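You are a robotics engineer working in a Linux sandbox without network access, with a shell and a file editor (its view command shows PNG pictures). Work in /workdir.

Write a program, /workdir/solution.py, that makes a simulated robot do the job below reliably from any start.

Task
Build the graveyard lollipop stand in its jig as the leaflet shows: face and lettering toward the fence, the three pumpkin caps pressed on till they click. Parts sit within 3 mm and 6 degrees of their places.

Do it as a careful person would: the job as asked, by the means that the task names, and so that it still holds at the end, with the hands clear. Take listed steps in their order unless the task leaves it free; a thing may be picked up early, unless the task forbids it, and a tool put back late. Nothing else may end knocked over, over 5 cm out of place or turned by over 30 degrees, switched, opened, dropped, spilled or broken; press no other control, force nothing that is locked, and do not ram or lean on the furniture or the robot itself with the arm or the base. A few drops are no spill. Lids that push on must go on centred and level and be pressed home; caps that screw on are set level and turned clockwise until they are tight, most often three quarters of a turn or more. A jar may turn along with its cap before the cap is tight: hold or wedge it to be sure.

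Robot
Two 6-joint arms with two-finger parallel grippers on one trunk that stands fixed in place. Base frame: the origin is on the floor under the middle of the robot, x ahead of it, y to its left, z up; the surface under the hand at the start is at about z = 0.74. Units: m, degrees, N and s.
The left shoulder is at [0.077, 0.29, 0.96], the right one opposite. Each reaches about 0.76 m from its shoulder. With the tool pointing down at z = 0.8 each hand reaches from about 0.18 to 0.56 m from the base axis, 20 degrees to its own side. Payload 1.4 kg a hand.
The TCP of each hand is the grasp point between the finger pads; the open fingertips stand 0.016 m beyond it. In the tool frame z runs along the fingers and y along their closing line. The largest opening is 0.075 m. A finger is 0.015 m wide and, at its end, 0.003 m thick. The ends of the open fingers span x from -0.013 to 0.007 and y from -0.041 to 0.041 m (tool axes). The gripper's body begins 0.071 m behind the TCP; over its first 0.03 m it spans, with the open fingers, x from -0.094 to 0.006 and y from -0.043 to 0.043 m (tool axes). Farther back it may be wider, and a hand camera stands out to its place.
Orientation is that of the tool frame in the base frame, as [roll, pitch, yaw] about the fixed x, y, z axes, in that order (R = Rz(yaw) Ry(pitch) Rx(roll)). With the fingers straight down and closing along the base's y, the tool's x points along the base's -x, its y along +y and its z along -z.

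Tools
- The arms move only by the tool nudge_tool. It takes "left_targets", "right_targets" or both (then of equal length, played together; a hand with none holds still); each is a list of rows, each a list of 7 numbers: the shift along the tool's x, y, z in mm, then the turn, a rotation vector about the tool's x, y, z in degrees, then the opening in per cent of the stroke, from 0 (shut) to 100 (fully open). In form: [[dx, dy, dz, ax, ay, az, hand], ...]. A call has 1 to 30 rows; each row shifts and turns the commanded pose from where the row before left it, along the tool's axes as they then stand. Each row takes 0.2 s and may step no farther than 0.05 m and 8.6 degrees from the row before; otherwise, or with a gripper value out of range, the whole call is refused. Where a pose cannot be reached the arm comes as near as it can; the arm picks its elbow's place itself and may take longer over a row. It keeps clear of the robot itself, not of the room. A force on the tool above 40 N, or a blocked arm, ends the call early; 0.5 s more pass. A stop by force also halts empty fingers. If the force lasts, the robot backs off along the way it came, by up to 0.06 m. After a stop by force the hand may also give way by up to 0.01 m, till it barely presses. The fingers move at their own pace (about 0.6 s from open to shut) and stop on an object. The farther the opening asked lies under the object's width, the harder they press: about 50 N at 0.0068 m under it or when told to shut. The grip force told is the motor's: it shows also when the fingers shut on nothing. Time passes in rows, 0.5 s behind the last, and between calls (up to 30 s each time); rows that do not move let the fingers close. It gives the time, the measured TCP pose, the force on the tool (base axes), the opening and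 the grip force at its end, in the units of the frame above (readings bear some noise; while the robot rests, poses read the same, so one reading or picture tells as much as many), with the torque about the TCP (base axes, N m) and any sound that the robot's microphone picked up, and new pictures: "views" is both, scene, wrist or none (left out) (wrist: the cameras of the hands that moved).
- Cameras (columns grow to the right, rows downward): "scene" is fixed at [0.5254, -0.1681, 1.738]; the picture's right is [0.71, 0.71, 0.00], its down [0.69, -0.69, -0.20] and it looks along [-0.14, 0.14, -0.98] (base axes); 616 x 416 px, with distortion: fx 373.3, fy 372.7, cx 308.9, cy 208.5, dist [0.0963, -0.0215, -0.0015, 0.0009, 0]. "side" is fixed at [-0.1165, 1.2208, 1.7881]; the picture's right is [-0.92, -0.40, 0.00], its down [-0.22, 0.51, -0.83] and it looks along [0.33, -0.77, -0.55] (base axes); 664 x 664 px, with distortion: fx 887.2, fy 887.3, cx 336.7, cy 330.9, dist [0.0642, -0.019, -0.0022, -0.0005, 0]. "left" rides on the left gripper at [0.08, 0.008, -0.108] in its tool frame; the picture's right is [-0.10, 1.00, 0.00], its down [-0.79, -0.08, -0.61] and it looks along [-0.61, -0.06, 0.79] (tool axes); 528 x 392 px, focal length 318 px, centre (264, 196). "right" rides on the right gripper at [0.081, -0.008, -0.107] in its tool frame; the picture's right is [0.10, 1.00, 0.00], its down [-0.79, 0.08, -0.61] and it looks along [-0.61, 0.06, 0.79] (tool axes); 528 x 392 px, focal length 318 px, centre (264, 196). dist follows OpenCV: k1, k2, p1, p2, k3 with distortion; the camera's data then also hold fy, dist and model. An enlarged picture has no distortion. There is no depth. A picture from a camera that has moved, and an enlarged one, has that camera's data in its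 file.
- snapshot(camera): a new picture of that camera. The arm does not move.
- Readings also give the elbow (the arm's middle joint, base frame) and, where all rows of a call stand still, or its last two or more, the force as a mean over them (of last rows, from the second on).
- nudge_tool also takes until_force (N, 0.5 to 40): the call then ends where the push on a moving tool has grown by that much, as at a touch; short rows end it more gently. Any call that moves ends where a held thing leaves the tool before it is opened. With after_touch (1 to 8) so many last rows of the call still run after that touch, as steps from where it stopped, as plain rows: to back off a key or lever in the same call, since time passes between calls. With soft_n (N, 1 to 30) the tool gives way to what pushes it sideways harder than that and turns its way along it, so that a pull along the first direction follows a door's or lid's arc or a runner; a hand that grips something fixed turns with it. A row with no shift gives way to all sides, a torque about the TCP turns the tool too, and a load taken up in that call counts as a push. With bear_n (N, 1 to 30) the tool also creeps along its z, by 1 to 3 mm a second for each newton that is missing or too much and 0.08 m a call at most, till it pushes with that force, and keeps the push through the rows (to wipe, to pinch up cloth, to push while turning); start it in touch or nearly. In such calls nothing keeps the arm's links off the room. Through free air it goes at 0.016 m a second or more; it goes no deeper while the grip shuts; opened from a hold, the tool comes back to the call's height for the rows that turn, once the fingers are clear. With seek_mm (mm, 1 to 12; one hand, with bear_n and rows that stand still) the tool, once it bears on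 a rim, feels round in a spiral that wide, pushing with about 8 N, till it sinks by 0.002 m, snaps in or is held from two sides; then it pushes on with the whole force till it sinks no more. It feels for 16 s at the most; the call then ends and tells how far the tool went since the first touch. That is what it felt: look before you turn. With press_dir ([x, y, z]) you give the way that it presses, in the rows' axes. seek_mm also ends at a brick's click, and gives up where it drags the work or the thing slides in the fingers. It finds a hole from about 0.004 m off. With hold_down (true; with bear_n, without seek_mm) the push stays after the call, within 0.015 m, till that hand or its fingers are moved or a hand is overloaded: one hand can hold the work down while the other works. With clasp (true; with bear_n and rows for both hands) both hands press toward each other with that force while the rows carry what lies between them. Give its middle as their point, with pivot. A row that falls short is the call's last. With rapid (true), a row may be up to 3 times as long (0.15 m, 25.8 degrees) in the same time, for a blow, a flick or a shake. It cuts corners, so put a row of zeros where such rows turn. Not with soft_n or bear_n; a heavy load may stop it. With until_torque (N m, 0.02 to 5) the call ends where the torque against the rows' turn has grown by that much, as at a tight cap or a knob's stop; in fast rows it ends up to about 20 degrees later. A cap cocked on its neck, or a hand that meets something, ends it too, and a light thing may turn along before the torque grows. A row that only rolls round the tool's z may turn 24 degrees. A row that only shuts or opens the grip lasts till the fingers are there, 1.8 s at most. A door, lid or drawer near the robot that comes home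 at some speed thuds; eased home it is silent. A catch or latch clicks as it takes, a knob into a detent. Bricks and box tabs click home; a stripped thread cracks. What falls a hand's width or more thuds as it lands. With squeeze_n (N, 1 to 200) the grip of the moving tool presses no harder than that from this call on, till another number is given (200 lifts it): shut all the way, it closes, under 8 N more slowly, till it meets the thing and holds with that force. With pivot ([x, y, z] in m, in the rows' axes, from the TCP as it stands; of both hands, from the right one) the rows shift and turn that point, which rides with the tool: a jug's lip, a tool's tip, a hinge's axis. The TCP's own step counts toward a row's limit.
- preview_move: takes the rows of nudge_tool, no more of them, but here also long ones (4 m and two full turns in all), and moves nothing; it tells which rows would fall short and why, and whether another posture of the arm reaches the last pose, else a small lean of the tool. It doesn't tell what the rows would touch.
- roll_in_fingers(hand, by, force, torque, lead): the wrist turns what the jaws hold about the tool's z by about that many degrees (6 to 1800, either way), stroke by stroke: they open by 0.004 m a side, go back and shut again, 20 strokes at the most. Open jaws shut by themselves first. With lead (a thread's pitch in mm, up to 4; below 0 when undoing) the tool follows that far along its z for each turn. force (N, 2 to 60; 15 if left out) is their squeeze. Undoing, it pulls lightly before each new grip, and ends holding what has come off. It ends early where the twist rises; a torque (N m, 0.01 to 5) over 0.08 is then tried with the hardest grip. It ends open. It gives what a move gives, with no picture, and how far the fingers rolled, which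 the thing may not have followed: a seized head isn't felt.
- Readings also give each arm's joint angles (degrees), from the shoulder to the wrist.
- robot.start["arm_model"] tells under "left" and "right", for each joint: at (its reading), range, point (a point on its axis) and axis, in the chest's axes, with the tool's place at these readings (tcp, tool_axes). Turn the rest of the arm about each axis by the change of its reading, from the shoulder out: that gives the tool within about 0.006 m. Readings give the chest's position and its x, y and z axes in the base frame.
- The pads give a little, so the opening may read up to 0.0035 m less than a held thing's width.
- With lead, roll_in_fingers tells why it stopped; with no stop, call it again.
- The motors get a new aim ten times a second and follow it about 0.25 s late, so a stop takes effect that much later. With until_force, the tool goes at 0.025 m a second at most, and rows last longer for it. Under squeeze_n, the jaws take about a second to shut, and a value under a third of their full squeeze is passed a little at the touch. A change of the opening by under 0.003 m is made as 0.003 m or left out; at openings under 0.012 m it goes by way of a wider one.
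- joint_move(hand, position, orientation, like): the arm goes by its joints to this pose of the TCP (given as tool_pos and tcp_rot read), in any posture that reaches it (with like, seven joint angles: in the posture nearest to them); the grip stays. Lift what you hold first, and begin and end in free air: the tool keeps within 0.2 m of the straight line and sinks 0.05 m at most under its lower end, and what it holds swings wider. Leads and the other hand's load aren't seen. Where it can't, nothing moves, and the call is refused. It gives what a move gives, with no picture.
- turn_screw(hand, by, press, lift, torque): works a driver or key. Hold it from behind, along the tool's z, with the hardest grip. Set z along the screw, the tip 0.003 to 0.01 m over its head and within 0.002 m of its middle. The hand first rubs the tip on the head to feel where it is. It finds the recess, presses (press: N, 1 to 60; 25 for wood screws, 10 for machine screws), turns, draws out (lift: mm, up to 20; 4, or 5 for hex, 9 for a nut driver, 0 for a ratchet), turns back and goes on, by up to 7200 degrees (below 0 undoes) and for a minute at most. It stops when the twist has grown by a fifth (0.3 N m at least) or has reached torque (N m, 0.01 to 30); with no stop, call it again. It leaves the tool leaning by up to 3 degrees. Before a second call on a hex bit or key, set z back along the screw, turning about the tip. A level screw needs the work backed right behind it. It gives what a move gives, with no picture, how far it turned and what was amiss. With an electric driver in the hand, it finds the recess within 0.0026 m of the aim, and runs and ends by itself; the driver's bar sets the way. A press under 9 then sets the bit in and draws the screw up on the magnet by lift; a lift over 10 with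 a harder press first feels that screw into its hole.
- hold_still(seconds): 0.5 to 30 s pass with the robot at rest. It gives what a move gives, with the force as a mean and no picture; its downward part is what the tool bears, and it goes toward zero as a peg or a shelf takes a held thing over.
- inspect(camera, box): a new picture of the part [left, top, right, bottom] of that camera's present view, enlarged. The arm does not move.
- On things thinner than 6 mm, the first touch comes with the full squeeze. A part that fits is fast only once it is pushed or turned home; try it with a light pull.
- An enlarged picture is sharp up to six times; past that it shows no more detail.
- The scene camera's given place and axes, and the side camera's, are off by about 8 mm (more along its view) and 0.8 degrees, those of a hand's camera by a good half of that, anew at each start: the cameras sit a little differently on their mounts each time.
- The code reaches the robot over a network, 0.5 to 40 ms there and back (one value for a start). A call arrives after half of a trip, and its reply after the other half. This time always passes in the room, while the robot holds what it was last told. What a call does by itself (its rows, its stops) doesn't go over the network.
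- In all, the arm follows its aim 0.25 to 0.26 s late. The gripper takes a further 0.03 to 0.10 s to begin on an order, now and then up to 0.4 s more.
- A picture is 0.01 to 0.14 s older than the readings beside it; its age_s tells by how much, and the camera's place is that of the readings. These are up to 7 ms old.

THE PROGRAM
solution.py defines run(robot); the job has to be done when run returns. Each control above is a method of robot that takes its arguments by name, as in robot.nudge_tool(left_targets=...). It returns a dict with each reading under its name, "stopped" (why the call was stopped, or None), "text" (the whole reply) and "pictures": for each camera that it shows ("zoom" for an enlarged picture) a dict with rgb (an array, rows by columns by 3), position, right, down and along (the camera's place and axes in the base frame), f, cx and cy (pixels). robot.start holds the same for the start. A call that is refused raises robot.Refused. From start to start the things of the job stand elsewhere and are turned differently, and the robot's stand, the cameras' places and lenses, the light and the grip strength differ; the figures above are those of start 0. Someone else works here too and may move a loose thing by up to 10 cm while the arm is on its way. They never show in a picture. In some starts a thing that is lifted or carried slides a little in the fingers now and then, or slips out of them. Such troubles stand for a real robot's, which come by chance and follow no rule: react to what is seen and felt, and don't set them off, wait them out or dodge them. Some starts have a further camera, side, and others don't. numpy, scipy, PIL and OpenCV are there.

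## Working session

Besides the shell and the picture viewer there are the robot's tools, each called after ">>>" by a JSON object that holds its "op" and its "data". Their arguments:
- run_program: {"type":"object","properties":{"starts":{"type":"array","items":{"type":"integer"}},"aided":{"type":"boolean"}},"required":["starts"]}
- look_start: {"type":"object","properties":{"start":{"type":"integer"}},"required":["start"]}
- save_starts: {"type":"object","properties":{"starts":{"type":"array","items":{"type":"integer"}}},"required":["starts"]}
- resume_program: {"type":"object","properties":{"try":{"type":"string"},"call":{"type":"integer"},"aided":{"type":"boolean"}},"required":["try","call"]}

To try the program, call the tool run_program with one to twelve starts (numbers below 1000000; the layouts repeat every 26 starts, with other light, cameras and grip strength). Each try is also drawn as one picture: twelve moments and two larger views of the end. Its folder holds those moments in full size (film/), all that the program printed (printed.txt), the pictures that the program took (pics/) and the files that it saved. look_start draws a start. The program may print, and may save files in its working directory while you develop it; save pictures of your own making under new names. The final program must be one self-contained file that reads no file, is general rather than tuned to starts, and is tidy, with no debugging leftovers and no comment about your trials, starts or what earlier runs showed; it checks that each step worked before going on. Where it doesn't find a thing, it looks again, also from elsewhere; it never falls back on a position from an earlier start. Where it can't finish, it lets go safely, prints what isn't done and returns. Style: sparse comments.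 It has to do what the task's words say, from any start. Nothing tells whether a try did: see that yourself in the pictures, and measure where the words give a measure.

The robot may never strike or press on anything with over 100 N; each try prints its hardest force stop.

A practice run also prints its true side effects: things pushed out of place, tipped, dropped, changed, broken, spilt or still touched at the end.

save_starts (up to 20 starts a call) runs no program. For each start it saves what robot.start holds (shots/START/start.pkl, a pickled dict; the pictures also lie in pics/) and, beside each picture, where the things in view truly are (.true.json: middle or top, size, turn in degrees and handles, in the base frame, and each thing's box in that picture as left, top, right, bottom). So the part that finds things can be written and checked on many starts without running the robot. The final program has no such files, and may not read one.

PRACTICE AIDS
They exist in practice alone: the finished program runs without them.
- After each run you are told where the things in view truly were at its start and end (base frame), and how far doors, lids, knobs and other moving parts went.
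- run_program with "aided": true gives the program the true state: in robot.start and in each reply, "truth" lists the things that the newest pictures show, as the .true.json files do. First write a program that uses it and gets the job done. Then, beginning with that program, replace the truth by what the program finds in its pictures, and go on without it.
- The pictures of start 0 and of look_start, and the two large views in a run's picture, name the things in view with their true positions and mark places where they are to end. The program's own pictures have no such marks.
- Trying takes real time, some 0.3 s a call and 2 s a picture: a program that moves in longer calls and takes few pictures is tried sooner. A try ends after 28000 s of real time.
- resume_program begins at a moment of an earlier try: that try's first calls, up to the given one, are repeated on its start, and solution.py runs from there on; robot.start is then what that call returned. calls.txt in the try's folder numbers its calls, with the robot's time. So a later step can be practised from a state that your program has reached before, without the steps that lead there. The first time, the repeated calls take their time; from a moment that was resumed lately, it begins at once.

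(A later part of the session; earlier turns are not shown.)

```bash
cd /workdir && wc -l src/*.py dev/*.py && cat src/10_geom.py src/20_shapes.py
```

```text
   217 src/10_geom.py
   157 src/20_shapes.py
   302 src/30_vision.py
    97 src/40_room.py
   352 src/50_rig.py
    69 src/55_calibrate.py
    42 src/60_bench.py
   212 src/65_survey.py
   211 src/70_plan.py
   289 src/80_job.py
    54 src/90_run.py
    18 dev/aid.py
    49 dev/cal0.py
    57 dev/cal1.py
    41 dev/cal2.py
     6 dev/cal_s0.py
    20 dev/e10.py
    24 dev/e5.py
    33 dev/e6.py
    26 dev/e7.py
    26 dev/e8.py
    10 dev/e9.py
    28 dev/edges.py
    21 dev/exp1.py
    20 dev/exp2.py
    18 dev/exp3.py
    14 dev/exp4.py
    37 dev/harness.py
    45 dev/kin.py
    15 dev/lag.py
    66 dev/lib.py
    53 dev/mini.py
     9 dev/mont.py
    22 dev/rect.py
     6 dev/sub.py
    17 dev/sv.py
    12 dev/t1.py
    12 dev/t10.py
    24 dev/t11.py
    12 dev/t12.py
    13 dev/t2.py
    14 dev/t3.py
    34 dev/t4.py
    16 dev/t5.py
    17 dev/t6.py
    11 dev/t7.py
    14 dev/t8.py
    22 dev/t9.py
    51 dev/trace.py
  2935 total
"""Builds the graveyard lollipop stand.

The base in its jig serves to calibrate the arms and cameras. Each part is
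found by fitting its shape to picture edges, picked with a planned grip (passed
between the hands where it has to be turned over), lined up over its place with
both hand cameras, and pushed home.
"""
import functools
import itertools

import cv2
import numpy as np
from scipy.sparse.csgraph import dijkstra
from scipy.spatial import ConvexHull, cKDTree
from scipy.spatial.transform import Rotation

MM, DEG = 1e-3, np.pi / 180
UP = np.array([0.0, 0.0, 1.0])
TABLE_Z = 0.740
BASE_Z = 0.768
RNG = np.random.default_rng(0)
norm = np.linalg.norm


class Trouble(Exception):
    """A step did not work out."""


# ---------------------------------------------------------------- geometry

def frame(R=None, p=(0, 0, 0)):
    R = np.eye(3) if R is None else np.asarray(R)
    p = np.asarray(p, float)
    M = np.zeros(np.broadcast_shapes(R.shape[:-2], p.shape[:-1]) + (4, 4))
    M[..., :3, :3], M[..., :3, 3], M[..., 3, 3] = R, p, 1
    return M


def shift(x=0.0, y=0.0, z=0.0):
    return frame(None, np.stack(np.broadcast_arrays(x, y, z), -1))


def spin(axis, degrees):
    a = np.asarray(degrees, float) * DEG
    i, j = (axis + 1) % 3, (axis + 2) % 3
    M = np.zeros(a.shape + (4, 4))
    M[..., axis, axis] = M[..., 3, 3] = 1
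    M[..., i, i] = M[..., j, j] = np.cos(a)
    M[..., j, i] = np.sin(a)
    M[..., i, j] = -np.sin(a)
    return M


def rx(degrees):
    return spin(0, degrees)


def ry(degrees):
    return spin(1, degrees)


def rz(degrees):
    return spin(2, degrees)


def inv(M):
    R = np.swapaxes(M[..., :3, :3], -1, -2)
    return frame(R, -(R @ M[..., :3, 3:])[..., 0])


def apply(M, X):
    X = np.asarray(X, float)
    if X.ndim == 1:
        return M[..., :3, :3] @ X + M[..., :3, 3]
    return X @ np.swapaxes(M[..., :3, :3], -1, -2) + M[..., None, :3, 3]


def unit(v):
    return v / np.maximum(norm(v, axis=-1, keepdims=True), 1e-12)


def motion(x):
    """Rigid motion for a shift and a rotation vector."""
    return frame(Rotation.from_rotvec(x[..., 3:]).as_matrix(), x[..., :3])


def twist(M):
    return np.concatenate([M[..., :3, 3], Rotation.from_matrix(M[..., :3, :3]).as_rotvec()], -1)


def angle(u, v):
    return np.arccos(np.clip((unit(u) * unit(v)).sum(-1), -1, 1)) / DEG


def heading(M):
    return np.arctan2(M[1, 0], M[0, 0]) / DEG


def swing(u, v):
    """The smallest rotation that takes direction u to v."""
    return motion(np.r_[0, 0, 0, unit(np.cross(u, v)) * angle(u, v) * DEG])


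def between(A, B, n):
    """n poses on the straight way from A to B, the last being B."""
    return A @ motion(np.arange(1, n + 1)[:, None] / n * twist(inv(A) @ B))


def adjoint(M):
    R = M[:3, :3]
    return np.block([[R, np.cross(M[:3, 3], R.T).T], [np.zeros((3, 3)), R]])


def grid(*axes):
    return [a.ravel() for a in np.meshgrid(*axes, indexing='ij')]


def box_points(low, high):
    return np.array(list(itertools.product(*zip(low, high))))


class Guess:
    """An uncertain pose: about @ motion(root @ z) @ inv(about) @ pose, z being unit noise."""

    def __init__(self, pose, mm=0.0, degrees=0.0, about=None):
        self.pose = pose
        self.about = frame(None, pose[:3, 3]) if about is None else about
        self.root = np.diag(np.r_[np.broadcast_to(mm, 3) * MM, np.broadcast_to(degrees, 3) * DEG])

    def at(self, z):
        return self.about @ motion(z @ self.root.T) @ inv(self.about) @ self.pose

    def gain(self):
        return adjoint(self.about) @ self.root

    def narrowed(self, z, cov):
        new = Guess(self.at(z), about=self.about)
        new.root = self.root @ np.linalg.cholesky(cov + 1e-12 * np.eye(6))
        return new

    def spread(self, point):
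        """Largest standard deviation of a point that rides on the pose."""
        A = self.gain()
        return norm(A[:3] + np.cross(A[3:].T, point).T, 2)


# -------------------------------------------------------------- kinematics

SIDE = {'left': -1, 'right': 1}
Q_LOW = np.array([-148.0, -88, 2, -88, 2, -118])
Q_HIGH = np.array([173.0, 118, 175, 88, 178, 118])
SHOULDER, UPPER, FORE, CRANK, WRIST, REACH, ASIDE = 0.02, 0.264, 0.245, 0.06, 0.074, 0.1665, 0.044
STRAIGHT = np.arctan2(CRANK, FORE) / DEG
LENS = {'left': shift(0.0797, 0.008, -0.1073) @ rz(95.7) @ rx(-37.86),
        'right': shift(0.0795, -0.0077, -0.1076) @ rz(84.5) @ rx(-37.86)}


def mount(hand):
    return np.array([0.06, -0.3 * SIDE[hand], 0.96])


def links(hand, q, stand=np.eye(4)):
    """Frames of upper arm, forearm, wrist and tool."""
    s = SIDE[hand]
    q = np.moveaxis(np.asarray(q, float), -1, 0)
    upper = stand @ frame(None, mount(hand)) @ rz(s * q[0]) @ shift(SHOULDER) @ ry(q[1])
    fore = upper @ shift(z=UPPER) @ ry(q[2])
    wrist = fore @ shift(-CRANK, 0, FORE) @ ry(q[3])
    tool = wrist @ shift(z=WRIST) @ rx(s * (q[4] - 90)) @ rz(s * q[5]) @ shift(ASIDE, 0, REACH)
    return upper, fore, wrist, tool


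def forward(hand, q, stand=np.eye(4)):
    return links(hand, q, stand)[3]


def inverse(hand, M):
    """Joint angles for tool poses; NaN where the arm is too short."""
    s = SIDE[hand]
    w = apply(M, [-ASIDE, 0, -REACH]) - mount(hand)
    turn = np.arctan2(w[..., 1], w[..., 0]) / DEG
    R = rz(-turn) @ M
    lean = np.arcsin(np.clip(-R[..., 1, 2], -1, 1)) / DEG
    pitch = np.arctan2(R[..., 0, 2], R[..., 2, 2]) / DEG % 360
    R = rx(-lean) @ ry(-pitch) @ R
    roll = np.arctan2(R[..., 1, 0], R[..., 0, 0]) / DEG
    u = np.hypot(w[..., 0], w[..., 1]) - SHOULDER - WRIST * np.sin(pitch * DEG)
    v = w[..., 2] - WRIST * np.cos(pitch * DEG)
    fore = np.hypot(FORE, CRANK)
    k = (u * u + v * v - UPPER ** 2 - fore ** 2) / (2 * UPPER * fore)
    bend = np.arccos(np.where(np.abs(k) <= 1, k, np.nan))
    lift = (np.arctan2(u, v) - np.arctan2(fore * np.sin(bend), UPPER + fore * np.cos(bend))) / DEG
    elbow = bend / DEG + STRAIGHT
    return np.stack([s * turn, lift, elbow, pitch - lift - elbow, 90 + s * lean, s * roll], -1)


def jacobian(hand, q):
    """Shift and turn of the tool, in base axes, per radian of each joint."""
    tool = forward(hand, q)
    moved = twist(inv(tool) @ forward(hand, q + 0.01 * np.eye(6))) / (0.01 * DEG)
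    return np.c_[moved[:, :3] @ tool[:3, :3].T, moved[:, 3:] @ tool[:3, :3].T].T


def gravity(q):
    """Rough load on each joint, N m."""
    wrist = 1.5 * np.sin(q[..., 1:4].sum(-1) * DEG)
    elbow = wrist + 5.1 * np.sin((q[..., 1] + q[..., 2] - STRAIGHT) * DEG)
    shoulder = elbow + 8.5 * np.sin(q[..., 1] * DEG)
    zero = np.zeros_like(wrist)
    return np.stack([zero, shoulder, elbow, wrist, zero, zero], -1)


def tool_pose(yaw, tilt, roll=0.0):
    """Fingers down, then leant by tilt toward the heading yaw."""
    return rz(yaw) @ ry(180 - np.asarray(tilt, float)) @ rz(roll)


# ------------------------------------------------------------------ shapes

def outside(X, low, high):
    beyond = np.maximum(np.maximum(low - X, X - high), 0)
    return np.sqrt(np.einsum('...i,...i', beyond, beyond))


class Shape:
    """Convex pieces (material, corners in mm) and outlines of dark marks on their faces."""

    def __init__(self, pieces, marks=(), floor=-np.inf):
        self.materials = np.array([material for material, _ in pieces])
        self.corners = [np.asarray(corners, float) * MM for _, corners in pieces]
        planes, edges, self.starts = [], [], []
        for k, corners in enumerate(self.corners):
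            hull = ConvexHull(corners)
            self.starts.append(len(planes))
            planes += list(np.unique(hull.equations.round(7), axis=0))
            for i, around in enumerate(hull.neighbors):
                for corner, j in enumerate(around):
                    n1, n2 = hull.equations[[i, j], :3]
                    if i < j and n1 @ n2 < 0.9999:
                        a, b = corners[np.delete(hull.simplices[i], corner)]
                        edges.append(np.r_[a, b, n1, n2, k])
        self.planes = np.array(planes)
        self.edges = np.array([e for e in edges if min(e[2], e[5]) > floor * MM])
        self.marks = np.array([np.r_[a * MM, b * MM, face] for loop, face in marks
                               for a, b in zip(loop, np.roll(loop, -1, 0))]).reshape(-1, 9)
        self.boxes = [np.array([bound(corners, 0) for corners in self.corners]) for bound in (np.min, np.max)]
        every = np.vstack(self.corners)
        self.low, self.high = every.min(0), every.max(0)
        self.middle = (self.low + self.high) / 2
        self.radius = norm(every - self.middle, axis=1).max()

    def cast(self, origin, rays):
        """Depth (in ray lengths, inf for a miss), piece and surface normal of the first hits."""
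        along = rays @ self.planes[:, :3].T
        t = -(self.planes[:, :3] @ origin + self.planes[:, 3]) / np.where(along == 0, 1e-12, along)
        entering = np.where(along < 0, t, -np.inf)
        enter = np.maximum.reduceat(entering, self.starts, axis=1)
        leave = np.minimum.reduceat(np.where(along >= 0, t, np.inf), self.starts, axis=1)
        enter = np.where((enter < leave) & (enter > 0), enter, np.inf)
        depth = enter.min(1)
        return depth, enter.argmin(1), self.planes[(entering == depth[:, None]).argmax(1), :3]

    def distance(self, X):
        """Lower bound on the distance of points from the shape; below zero inside."""
        by_planes = np.maximum.reduceat(X @ self.planes[:, :3].T + self.planes[:, 3], self.starts, axis=1)
        by_boxes = outside(X[:, None], *self.boxes)
        return np.where(by_boxes > 0, np.maximum(by_planes, by_boxes), by_planes).min(1)

    def skin(self):
        """Points along the edges, about 5 mm apart."""
        X = np.vstack([np.linspace(e[:3], e[3:6], 2 + int(norm(e[3:6] - e[:3]) / 0.004)) for e in self.edges])
        return X[np.unique(np.round(X / 0.005), axis=0, return_index=True)[1]]


def block(x, y, z):
    return list(itertools.product(x, y, z))


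def plate(outline):
    return [(x, y, z) for x in (-4.5, 4.5) for y, z in outline]


def both_sides(outline):
    return [plate(outline), plate([(-y, z) for y, z in outline])]


def mirrored(outline):
    return plate(list(outline) + [(-y, z) for y, z in outline])


def arch(radius, z, n):
    return [(radius * np.cos(a), z + radius * np.sin(a)) for a in np.linspace(0, np.pi, n + 1)]


def lathe(profile, n=24):
    a = np.arange(n) * 2 * np.pi / n
    grow = 1 + (np.pi / n) ** 2 / 3
    return [(grow * r * np.cos(t), grow * r * np.sin(t), z) for r, z in profile for t in a]


def ring(x, y, z, radius, n=20):
    return np.array(lathe([(radius, z)], n)) + (x, y, 0), UP


def slot(x, y):
    return np.array([(x + a * 4.9, y + b * 12.4, 0) for a, b in ((1, 1), (-1, 1), (-1, -1), (1, -1))]), UP


def eye(y, z, wide, high):
    a = np.arange(14) * 2 * np.pi / 14
    return np.stack([np.full(14, -4.5), y - wide * np.cos(a), z + high * np.sin(a)], 1), np.array([-1.0, 0, 0])


def made_of(material, pieces):
    return [(material, corners) for corners in pieces]


# Places on the base: x away from the fence, y to the left, mm from its middle.
SLOTS = {'pegged': (20, -90), 'ghost': (50, -18), 'round': (-2, 98), 'cross': (-2, 40), 'pointed': (-2, -18)}
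STICK_HOLES = {'yellow': (50, 112), 'purple': (50, 74), 'red': (50, 36)}
POST_HOLES = [(-52, -105), (-52, 0), (-52, 105)]

TAB = [('wood', block((-4.5, 4.5), (-12, 12), (-13.8, 0)) + block((-3.4, 3.4), (-10.9, 10.9), (-15,)))]
BRANCHES = (both_sides([(12.9, 48), (29.7, 60), (26.3, 67.5), (12.5, 63.2)])
            + both_sides([(29.7, 60), (41.7, 83), (35.5, 84.7), (26.3, 67.5)])
            + both_sides([(12.4, 83.7), (23.5, 96), (18.5, 102.5), (11.4, 98.2)])
            + both_sides([(23.5, 96), (29.5, 119), (23.2, 121), (18.5, 102.5)]))


def lollipop(colour):
    ball = [(3.2, 75.3), (10.1, 79.5), (12.8, 85.7), (12.8, 93), (9.9, 100), (2.5, 103)]
    return Shape([('stick', lathe([(2, 0), (2, 67)], 16)), (colour, lathe([(5.7, 66.8), (2.6, 75.3)], 16)),
                  (colour, lathe(ball, 16))])


SHAPES = {
    'base': Shape([('green', block((-70, 70), (-130, 130), (-26, 0)))],
                  [slot(*p) for p in SLOTS.values()] + [ring(*p, 0, 2.4, 12) for p in STICK_HOLES.values()]
                  + [ring(*p, 0, 5.2) for p in POST_HOLES], floor=-1),
    'pegged': Shape(TAB + made_of('bark', [mirrored([(16.5, 0), (13.8, 12)]), mirrored([(13.8, 12), (12.8, 60)])]
                                  + both_sides([(5, 60), (12.8, 60), (12.5, 84), (11, 128), (6.5, 128), (5, 125)]) + BRANCHES)),
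    'forked': Shape(made_of('bark', both_sides([(6.5, 0), (16.5, 0), (13.8, 12), (5, 12), (5, 3)])
                            + both_sides([(13.8, 12), (12.8, 62), (5, 62), (5, 12)])
                            + [mirrored([(12.8, 62), (12.5, 84), (11.6, 100), (9, 130), (0, 142)])] + BRANCHES)),
    'ghost': Shape(TAB + made_of('white', [mirrored([(23, 0), (20, 30)]),
                                           plate([(20, 30), (-20, 30)] + arch(18, 70, 10))]
                                 + both_sides([(20, 30), (29, 43), (25, 49), (19, 46)])),
                   [eye(-6, 74, 3.2, 4.4), eye(6, 74, 3.2, 4.4), eye(0, 62, 3.4, 5)]),
    'round': Shape(TAB + made_of('stone', [plate([(22, 0), (-22, 0)] + arch(22, 38, 10))])),
    'cross': Shape(TAB + made_of('stone', [mirrored([(18, 0), (18, 8), (8, 12)]), mirrored([(8, 12), (8, 72)]),
                                           mirrored([(22, 42), (22, 56)])])),
    'pointed': Shape(TAB + made_of('stone', [mirrored([(22, 0), (22, 42), (13, 57), (0, 68)])])),
    'yellow': lollipop('yellow'), 'purple': lollipop('purple'), 'red': lollipop('red'),
    'post': Shape([('wood', lathe([(4.8, -14), (4.8, 0)])), ('black', lathe([(7.5, 0), (7.5, 22)])),
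                   ('wood', lathe([(4, 22), (4, 41), (3, 42)]))]),
    'rail': Shape([('black', block((-10, 10), (-122, 122), (0, 9)))], [ring(0, y, 9, 4.8) for _, y in POST_HOLES]),
    'cap': Shape([('orange', lathe([(9, 0), (12, 4.5), (12, 13), (9, 17.5)], 16)),
                  ('green', lathe([(2.5, 17.5), (2.3, 23)], 12))]),
    'rack': Shape([('pine', block((-135.5, 135.5), (-75, 75), (-19.5, 0)))], floor=-1),
    'tray': Shape([('pine', block((-92.5, 92.5), (-75, 75), (-19.5, 0)))],
                  [ring(x, y, 0, r, 12) for x in (-67.5, -2.5, 62.5) for y, r in ((0, 5.2), (-54, 2.4))], floor=-1),
    'blocks': Shape([('pine', block((-20, 20), (y - 6, y + 6), (-11.5, 0))) for y in (-71, 71)]),
    'leaflet': Shape([('paper', block((0, 3), (-208, 208), (0, 304)))]),
}

# The finger on the tool's +y side, shut.
FINGER = Shape(made_of('black', [
    [(-5, 0, 16), (6, 0, 16), (-4, 3, 16), (6, 3, 16), (-33, 0, -13), (6, 0, -13), (-30, 9.5, -13), (6, 9.5, -13)],
    [(-33, 0, -13), (6, 0, -13), (-30, 9.5, -13), (6, 9.5, -13), (-60, 1, -40), (6, 1, -40), (-60, 19, -40), (6, 19, -40)],
    [(-60, 1, -40), (6, 1, -40), (-60, 19, -40), (6, 19, -40)] + block((-94, 6), (2, 27), (-68, -53))]))
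PALM = Shape(made_of('black', [block((-94, 6), (-43, 43), (-87, -63)), block((-94, -16), (-28, 28), (-200, -87)),
                               block((-16, 100), (-18, 18), (-134, -116))]))
```

```bash
cd /workdir && cat src/30_vision.py src/40_room.py
```

```text
# ------------------------------------------------------------------ vision

# Per material: log(r/g), log(b/g), their tolerances, and the range of log brightness.
COLOURS = {
    'green': (-0.39, -0.68, 0.14, 0.25, 3.0, 5.3),
    'bark': (0.31, -0.54, 0.14, 0.22, 2.0, 3.9),
    'white': (0.03, -0.33, 0.11, 0.17, 3.8, 6.0),
    'stone': (0.02, -0.30, 0.10, 0.16, 3.2, 4.9),
    'stick': (-0.02, -0.31, 0.10, 0.15, 4.1, 6.0),
    'wood': (0.15, -0.63, 0.11, 0.18, 3.3, 5.3),
    'pine': (0.09, -0.55, 0.09, 0.14, 3.8, 5.4),
    'paper': (-0.03, -0.30, 0.08, 0.12, 4.1, 6.0),
    'black': (0.05, -0.30, 0.18, 0.20, 0.0, 4.0),
    'orange': (0.61, -1.12, 0.16, 0.30, 3.2, 5.0),
    'yellow': (0.28, -1.70, 0.15, 0.45, 3.2, 5.2),
    'purple': (0.73, 0.35, 0.30, 0.40, 2.6, 4.8),
    'red': (1.30, -0.60, 0.38, 0.32, 2.6, 4.8),
}
BASE_RGB = np.array([62.0, 97.0, 46.0])


def likeness(logs, material):
    red, blue, red_tol, blue_tol, dark, bright = COLOURS[material]
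    r, g, b = logs[..., 0], logs[..., 1], logs[..., 2]
    level = (r + g + b) / 3
    off = (np.maximum(dark - level, 0) + np.maximum(level - bright, 0)) / 0.15
    return np.exp(-0.5 * (((r - g - red) / red_tol) ** 2 + ((b - g - blue) / blue_tol) ** 2 + off ** 2))


def sample(image, uv):
    uv = (uv - 0.5).astype(np.float32)
    return cv2.remap(image, uv[..., 0], uv[..., 1], cv2.INTER_LINEAR, borderMode=cv2.BORDER_REPLICATE)


class Eye:
    """A camera at one moment; all its pictures share the pose and the hands that stood in its way."""

    def __init__(self, guess, balance=1.0, blockers=()):
        self.guess, self.balance, self.blockers = guess, balance, list(blockers)

    @property
    def pose(self):
        return self.guess.pose


class View:
    def __init__(self, picture, eye):
        self.eye, self.f = eye, picture['f']
        self.centre = np.array([picture['cx'], picture['cy']])
        self.size = np.array(picture['rgb'].shape[1::-1])
        self.picture, self.raw = picture, picture['rgb']
        self.rgb = cv2.GaussianBlur((self.raw * eye.balance).astype(np.float32), (0, 0), 0.8)
        self.logs = np.log(self.rgb + 8)
        self.maps = {}

    def pixels(self, local):
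        return self.centre + self.f * local[..., :2] / np.maximum(local[..., 2:], 1e-3)

    def project(self, X):
        return self.pixels(apply(inv(self.eye.pose), X))

    def ground(self, uv, z):
        """Where the rays through these pixels meet the level z."""
        ray = np.concatenate([(uv - self.centre) / self.f, np.ones(np.shape(uv)[:-1] + (1,))], -1)
        ray = ray @ self.eye.pose[:3, :3].T
        return self.eye.pose[:3, 3] + ray * (z - self.eye.pose[2, 3]) / ray[..., 2:]

    def shows(self, uv, margin=3):
        return ((uv > margin) & (uv < self.size - margin)).all(-1)

    def colour(self, material, blur=0):
        if (material, blur) not in self.maps:
            self.maps[material, blur] = (cv2.GaussianBlur(self.colour(material), (0, 0), blur) if blur
                                         else likeness(self.logs, material))
        return self.maps[material, blur]

    def contrast(self, blur):
        """Edge strength in eight directions, widened by blur."""
        if blur not in self.maps:
            if blur:
                width = np.ones((2 * int(blur / 2) + 1,) * 2, np.uint8)
                layers = [cv2.GaussianBlur(cv2.dilate(m, width), (0, 0), 0.7 * blur) for m in self.contrast(0)]
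            else:
                smooth = cv2.GaussianBlur(np.log(self.rgb + 20), (0, 0), 1.0)
                gx, gy = (cv2.Sobel(smooth, cv2.CV_32F, i, 1 - i) / 8 for i in (1, 0))
                xx, xy, yy = (gx * gx).sum(2), (gx * gy).sum(2), (gy * gy).sum(2)
                power = xx + yy + 1e-9
                layers = []
                for a in np.arange(8) * np.pi / 8:
                    share = (xx * np.cos(a) ** 2 + xy * np.sin(2 * a) + yy * np.sin(a) ** 2) / power
                    layers.append((share ** 6 * power / (power + 0.06 ** 2)).astype(np.float32))
            self.maps[blur] = np.array(layers)
        return self.maps[blur]


def hidden(origin, X, blockers):
    """Which of the points X lie behind one of the (shape, pose) blockers."""
    out = np.zeros(len(X), bool)
    length = norm(X - origin, axis=1)
    rays = unit(X - origin)
    for shape, pose in blockers:
        to = apply(pose, shape.middle) - origin
        near = ~out & (norm(np.cross(rays, to), axis=1) < shape.radius) & (norm(to) - shape.radius < length)
        if near.any():
            depth = shape.cast(apply(inv(pose), origin), rays[near] @ pose[:3, :3])[0]
            out[near] = depth < length[near] - 1.5 * MM
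    return out


RIM, FOLD, MARK = range(3)


class Outline:
    """Points along the edges that a shape shows in a view, with normals that point outward."""

    def __init__(self, shape, pose, view, blockers=(), count=350, margin=-3):
        local = inv(view.eye.pose) @ pose
        origin = inv(local)[:3, 3]
        E, marks = shape.edges, shape.marks
        front1, front2 = (((origin - E[:, :3]) * E[:, k:k + 3]).sum(1) > 0 for k in (6, 9))
        E = E[(front1 != front2) | (front1 & ((E[:, 6:9] * E[:, 9:12]).sum(1) < 0.5))]
        marks = marks[(unit(origin - marks[:, :3]) * marks[:, 6:]).sum(1) > 0.15]
        a, b = np.vstack([E[:, :3], marks[:, :3]]), np.vstack([E[:, 3:6], marks[:, 3:6]])
        away = np.vstack([E[:, 6:9] + E[:, 9:12], np.cross(marks[:, 3:6] - marks[:, :3], marks[:, 6:])])
        piece = np.r_[E[:, 12], np.full(len(marks), -1)].astype(int)

        ua, ub = view.pixels(apply(local, a)), view.pixels(apply(local, b))
        length = np.minimum(norm(ub - ua, axis=1), 3000)
        ends = np.cumsum(length)
        spots = np.arange(1.0, ends[-1], 2.0)
        k = np.searchsorted(ends, spots)
        X = b[k] + (a[k] - b[k]) * ((ends[k] - spots) / length[k])[:, None]
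        Y = apply(local, X)
        keep = np.flatnonzero(view.shows(view.pixels(Y), -margin) & (Y[:, 2] > 0.03))
        keep = keep[::max(1, len(keep) // (2 * count))]
        k, X, Y = k[keep], X[keep], Y[keep]
        side = unit(np.cross(X - origin, b[k] - a[k]))
        side *= np.where((side * away[k]).sum(1) < 0, -1, 1)[:, None]
        pixel = Y[:, 2:] / view.f

        mark = piece[k] < 0
        inner, inner_piece, inner_normal = shape.cast(origin, X - 0.02 * MM * side - origin)
        outer, outer_piece, outer_normal = shape.cast(origin, X + 0.3 * pixel * side - origin)
        seen = np.isfinite(inner) & ((inner_piece == piece[k]) | (inner > 1 - 0.5 * MM / Y[:, 2]))
        material = shape.materials[np.where(mark, inner_piece, piece[k])]
        rim = ~np.isfinite(outer) | (shape.materials[outer_piece] != material)
        fold = (inner_normal * outer_normal).sum(1) < 0.6
        keep = np.flatnonzero(seen & (mark | rim | fold))
        keep = keep[~hidden(view.eye.pose[:3, 3], apply(pose, X[keep]), [*blockers, *view.eye.blockers])]
        self.X, self.material = X[keep], material[keep]
        self.kind = np.where(mark, MARK, np.where(rim, RIM, FOLD))[keep]
        self.uv = view.pixels(Y[keep])
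        self.normal = unit((side[keep] @ local[:3, :3].T)[:, :2])
        self.view = view

    def __len__(self):
        return len(self.X)

    def score(self, poses, blur):
        """How well the picture agrees with the outline at each pose, summed over its points."""
        view = self.view
        pick = np.arange(0, len(self), max(1, len(self) // 100))
        local = (inv(view.eye.pose) @ poses).astype(np.float32)
        uv = view.pixels(self.X[pick].astype(np.float32) @ local[:, :3, :3].transpose(0, 2, 1) + local[:, None, :3, 3])
        shown = view.shows(uv, 1)
        n = self.normal[pick]
        turn = np.round(np.arctan2(n[:, 1], n[:, 0]) * 8 / np.pi).astype(int) % 8
        ij = np.clip(uv, 0, view.size - 1).astype(int)
        total = view.contrast(blur)[turn, ij[..., 1], ij[..., 0]]
        inward = -n * np.where(self.kind[pick] == MARK, -1, 1)[:, None] * (1.5 + blur)
        for material in set(self.material[pick]):
            of = self.material[pick] == material
            colour = view.colour(material, 0.6 * blur)
            total[:, of] += 0.7 * sample(colour, uv[:, of] + inward[of])
            total[:, of] -= 0.5 * sample(colour, uv[:, of] - inward[of]) * (self.kind[pick][of] != FOLD)
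        return np.average(np.where(shown, total, 0.35), 1, np.where(self.kind[pick] == FOLD, 0.5, 1)) * len(self)

    def match(self, reach):
        """Offset along each normal to the likeliest edge within reach (pixels), and its strength."""
        view, gap = self.view, 8
        steps = np.arange(-2 * np.ceil(reach) - gap, 2 * np.ceil(reach) + gap + 1) / 2
        uv = self.uv[:, None] + steps[:, None] * self.normal[:, None]
        rgb = sample(view.rgb, uv)
        mid, inside, outside = slice(gap, -gap), slice(gap - 5, -gap - 5), slice(gap + 5, 5 - gap)
        rise = rgb[:, gap + 2:2 - gap] - rgb[:, gap - 2:-gap - 2]
        slope = norm(rise, axis=2)
        level = norm(rise / (rgb[:, mid] + 20), axis=2)
        strength = level ** 2 / (level ** 2 + 0.13 ** 2)
        for material in set(self.material):
            of = self.material == material
            like = likeness(np.log(rgb[of] + 8), material)
            kind = self.kind[of, None]
            dark = np.where(rise[of, :, 1] > 0, 1.0, 0.6 if material == 'black' else 0.0)
            strength[of] *= np.where(kind == MARK, dark * (0.25 + 0.75 * like[:, outside]),
                                     np.where(kind == RIM, (0.4 + 0.6 * like[:, inside]) * (1 - 0.4 * like[:, outside]),
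                                              0.6 * (0.3 + 0.7 * np.minimum(like[:, inside], like[:, outside]))))
        peak = np.zeros(slope.shape, bool)
        peak[:, 1:-1] = (slope[:, 1:-1] >= slope[:, :-2]) & (slope[:, 1:-1] > slope[:, 2:])
        strength *= peak & view.shows(uv[:, mid], 2) & (np.abs(steps[mid]) <= reach)
        j = np.clip((strength * np.exp(-(steps[mid] / reach) ** 2)).argmax(1), 1, slope.shape[1] - 2)
        i = np.arange(len(j))
        bend = np.minimum(slope[i, j - 1] - 2 * slope[i, j] + slope[i, j + 1], -1e-6)
        return steps[mid][j] + np.clip(0.25 * (slope[i, j - 1] - slope[i, j + 1]) / bend, -0.5, 0.5), strength[i, j]

    def jacobian(self, pose):
        """Change of each point's place along its normal with a small motion of the shape."""
        X = apply(pose, self.X)
        eye = self.view.eye.pose
        Y = apply(inv(eye), X)
        g = np.c_[self.normal, -(self.normal * Y[:, :2]).sum(1) / Y[:, 2]] * self.view.f / Y[:, 2:] @ eye[:3, :3].T
        return np.c_[g, np.cross(X, g)]


def search(shape, guess, views, blockers=(), particles=1500):
    """Coarse match by annealed sampling; returns the best z of the guess."""
    outlines = [Outline(shape, guess.pose, view, blockers, 150, 60) for view in views]
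    outlines = [o for o in outlines if len(o) > 5]
    if not outlines:
        return np.zeros(6)
    J = np.vstack([o.jacobian(guess.pose) for o in outlines]) @ guess.gain()
    seen = J.T @ J / len(J)
    blurs = [b for b in (12, 6, 3) if b < 0.8 * np.sqrt(np.trace(seen))] + [1.5]
    count = sum(map(len, outlines))
    z = 1.3 * RNG.standard_normal((particles, 6))
    z[0] = 0
    for blur in np.repeat(blurs, 3):
        poses = guess.at(z)
        score = sum(o.score(poses, blur) for o in outlines) / count - 0.004 * (z * z).sum(1)
        best = z[np.argsort(-score)[:particles // 40]]
        jitter = np.linalg.cholesky(np.linalg.inv(seen / (0.5 * blur) ** 2 + 6 * np.eye(6)))
        steps = RNG.standard_normal((20 * len(best), 6)) @ jitter.T * RNG.uniform(0.3, 1.2, (20 * len(best), 1))
        z = np.vstack([best, np.repeat(best, 20, 0) + steps])
    return z[0]


class Fit:
    """Pose of a shape from picture edges; the poses of the eyes give way as far as they are uncertain."""

    def __init__(self, shape, guess, views, blockers=(), start=None):
        eyes = list(dict.fromkeys(view.eye for view in views))
        z = np.zeros((1 + len(eyes), 6))
        z[0] = search(shape, guess, views, blockers) if start is None else start
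        cov = np.eye(z.size)
        self.support, self.points = 0.0, 0
        for reach in (7.0, 6.0, 5.0, 3.5, 2.5, 2.0):
            found = []
            for view in views:
                k = 1 + eyes.index(view.eye)
                pose = view.eye.pose @ inv(view.eye.guess.at(z[k])) @ guess.at(z[0])
                outline = Outline(shape, pose, view, blockers)
                if len(outline):
                    J = outline.jacobian(pose)
                    A = np.zeros((len(J), z.size))
                    A[:, :6], A[:, 6 * k:6 * k + 6] = J @ guess.gain(), -J @ view.eye.guess.gain()
                    found.append((A, *outline.match(reach), outline.kind != FOLD))
            if not found:
                self.support, self.points = 0.0, 0
                break
            A, offset, strength, firm = map(np.concatenate, zip(*found))
            step = np.zeros(z.size)
            for scale in np.geomspace(reach / 2, max(0.6, reach / 5), 6):
                weight = strength / (1 + ((offset - A @ step) / scale) ** 2) ** 2 / (1 + scale) ** 2
                cov = np.linalg.inv(A.T @ (A * weight[:, None]) + np.eye(z.size))
                step = cov @ (A.T @ (weight * offset) - z.ravel())
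            z += step.reshape(z.shape)
            agree = (np.abs(offset - A @ step) < 1.3) * np.minimum(strength / 0.3, 1)
            self.points = int(firm.sum())
            self.support = float(agree[firm].sum() / max(self.points, 1))
        self.z = z[0]
        self.eyes = {eye: eye.guess.at(moved) for eye, moved in zip(eyes, z[1:])}
        self.guess = guess.narrowed(z[0], cov[:6, :6])
        self.pose = self.guess.pose
        self.seen = shape, views, blockers

    def seen_by(self, view):
        """The pose as it appears to the view's eye."""
        return view.eye.pose @ inv(self.eyes[view.eye]) @ self.pose

    def merit(self):
        """The support, weighted by how well edges and colours agree."""
        shape, views, blockers = self.seen
        outlines = [Outline(shape, self.seen_by(view), view, blockers) for view in views]
        total = sum(o.score(self.seen_by(o.view)[None], 1.5)[0] for o in outlines if len(o))
        return self.support * total / (sum(map(len, outlines)) + 10)


def sight(eye, shape, pose, views, blockers=(), least=0.55):
    """Corrects the eye's pose by a shape of known pose. Returns the fit, or None if it is poor."""
    prior = eye.guess
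    stand_in = Guess(pose, about=prior.about)
    stand_in.root = prior.root
    eye.guess = Guess(prior.pose)
    fit = Fit(shape, stand_in, views, blockers)
    if fit.support < least or fit.points < 30:
        eye.guess = prior
        return None
    eye.guess = Guess(pose @ inv(fit.pose) @ prior.pose, about=prior.about)
    eye.guess.root = fit.guess.root
    return fit


# --------------------------------------------------------------- clearance

FAR = 0.025
WIDE = 0.075


class Thing:
    """Something in the room; it counts as lost while its place is not known."""

    def __init__(self, kind, pose=None, shape=None):
        self.kind, self.pose, self.shape = kind, pose, shape or SHAPES[kind]
        self.lost = pose is None
        self.racked = self.handled = False

    def put(self, pose):
        self.pose, self.lost = pose, False


def fixture(pose, x, y, z, kind='fixture'):
    return Thing(kind, pose, Shape([('wood', block(x, y, z))]))


def zone(pose, x, y, z):
    """Space to keep out of; unlike a fixture it hides nothing."""
    return fixture(pose, x, y, z, 'zone')


def hand_spheres():
    """Rows of x, y, z, radius, and the side to which the sphere moves as the hand opens."""
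    rows = []
    for z in (14.5, 11.5, 7.5, 2.5, -4, -11, -19, -29, -41, -56):
        r = np.interp(-z, (-16, 0, 13, 40, 56), (1.5, 3.25, 4.75, 9.5, 13.5))
        back = np.interp(-z, (-16, 32, 53), (-6, -50, -94))
        rows += [(x, side * r, z, r, side * 500) for x in np.linspace(back + r, 6 - r, 5) for side in (-1, 1)]
    rows += [(x, y, -78, 14, 0) for x in np.linspace(-85, -3, 5) for y in np.linspace(-34, 34, 4)]
    rows += [(-44, 0, z, 33, 0) for z in (-112, -140, -168, -196)]
    rows += [(x, 0, -122, 12, 0) for x in (-5, 10, 25, 40, 55, 70)]
    rows += [(87, y, -119, 17, 0) for y in (-9, 9)]
    return np.array(rows) * MM


HAND = hand_spheres()
LIMBS = [np.array(rows) * MM for rows in (
    [(0, 0, z, 45) for z in (100, 180, 264)],
    [(-60, 0, z, 40) for z in (20, 75, 130, 185)],
    [(0, 0, 0, 45), (0, 0, 74, 38), (-40, 0, 74, 38), (-68, 0, 74, 38)])]
RADII = np.concatenate([HAND[:, 3]] + [limb[:, 3] for limb in LIMBS])


def hand_at(tool, opening):
    return apply(tool, HAND[:, :3] + np.asarray(opening)[..., None, None] * HAND[:, 4:] * (0, 1, 0))


def arm_at(arm, q, opening):
    *frames, tool = links(arm.hand, q, arm.stand)
    return np.concatenate([hand_at(tool, opening)] + [apply(M, limb[:, :3]) for M, limb in zip(frames, LIMBS)], -2)


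def gap_to_things(X, radii, things):
    """Least gap between each set of spheres and the things, up to FAR."""
    gap = np.full(len(X), FAR)
    if not len(X):
        return gap
    flat = X.reshape(-1, 3).astype(np.float32)
    tree = cKDTree(flat, balanced_tree=False, compact_nodes=False, leafsize=64)
    for thing in things:
        shape = thing.shape
        near = np.array(tree.query_ball_point(apply(thing.pose, shape.middle), shape.radius + radii.max() + FAR), int)
        local = apply(inv(thing.pose), flat[near].reshape(-1, 3))
        row, r = near // X.shape[1], radii[near % X.shape[1]]
        close = outside(local, shape.low, shape.high) - r < np.maximum(gap[row], 0)
        np.minimum.at(gap, row[close], shape.distance(local[close]) - r[close])
    return gap


def gap_to_spheres(X, radii, Y, other_radii):
    """Least gap between each set of spheres and the spheres Y."""
    gap = np.empty(len(X))
    for i in range(0, len(X), 40):
        A = X[i:i + 40]
        squares = (A * A).sum(-1)[..., None] + (Y * Y).sum(-1) - 2 * A @ Y.T
        gap[i:i + 40] = ((np.sqrt(np.maximum(squares, 0)) - other_radii).min(-1) - radii).min(-1)
    return gap


def gap_to_room(X, radii, things):
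    return np.minimum(gap_to_things(X, radii, things), (X[..., 2] - radii).min(-1) - TABLE_Z + 2 * MM)


def shaded(origin, X, Y, radii):
    """Which of the points X lie behind one of the spheres Y, seen from origin."""
    rays, to = unit(X - origin), Y - origin
    along = rays @ to.T
    return (((to * to).sum(1) - along ** 2 < radii ** 2) & (along > 0)
            & (along < norm(X - origin, axis=1)[:, None])).any(1)
```

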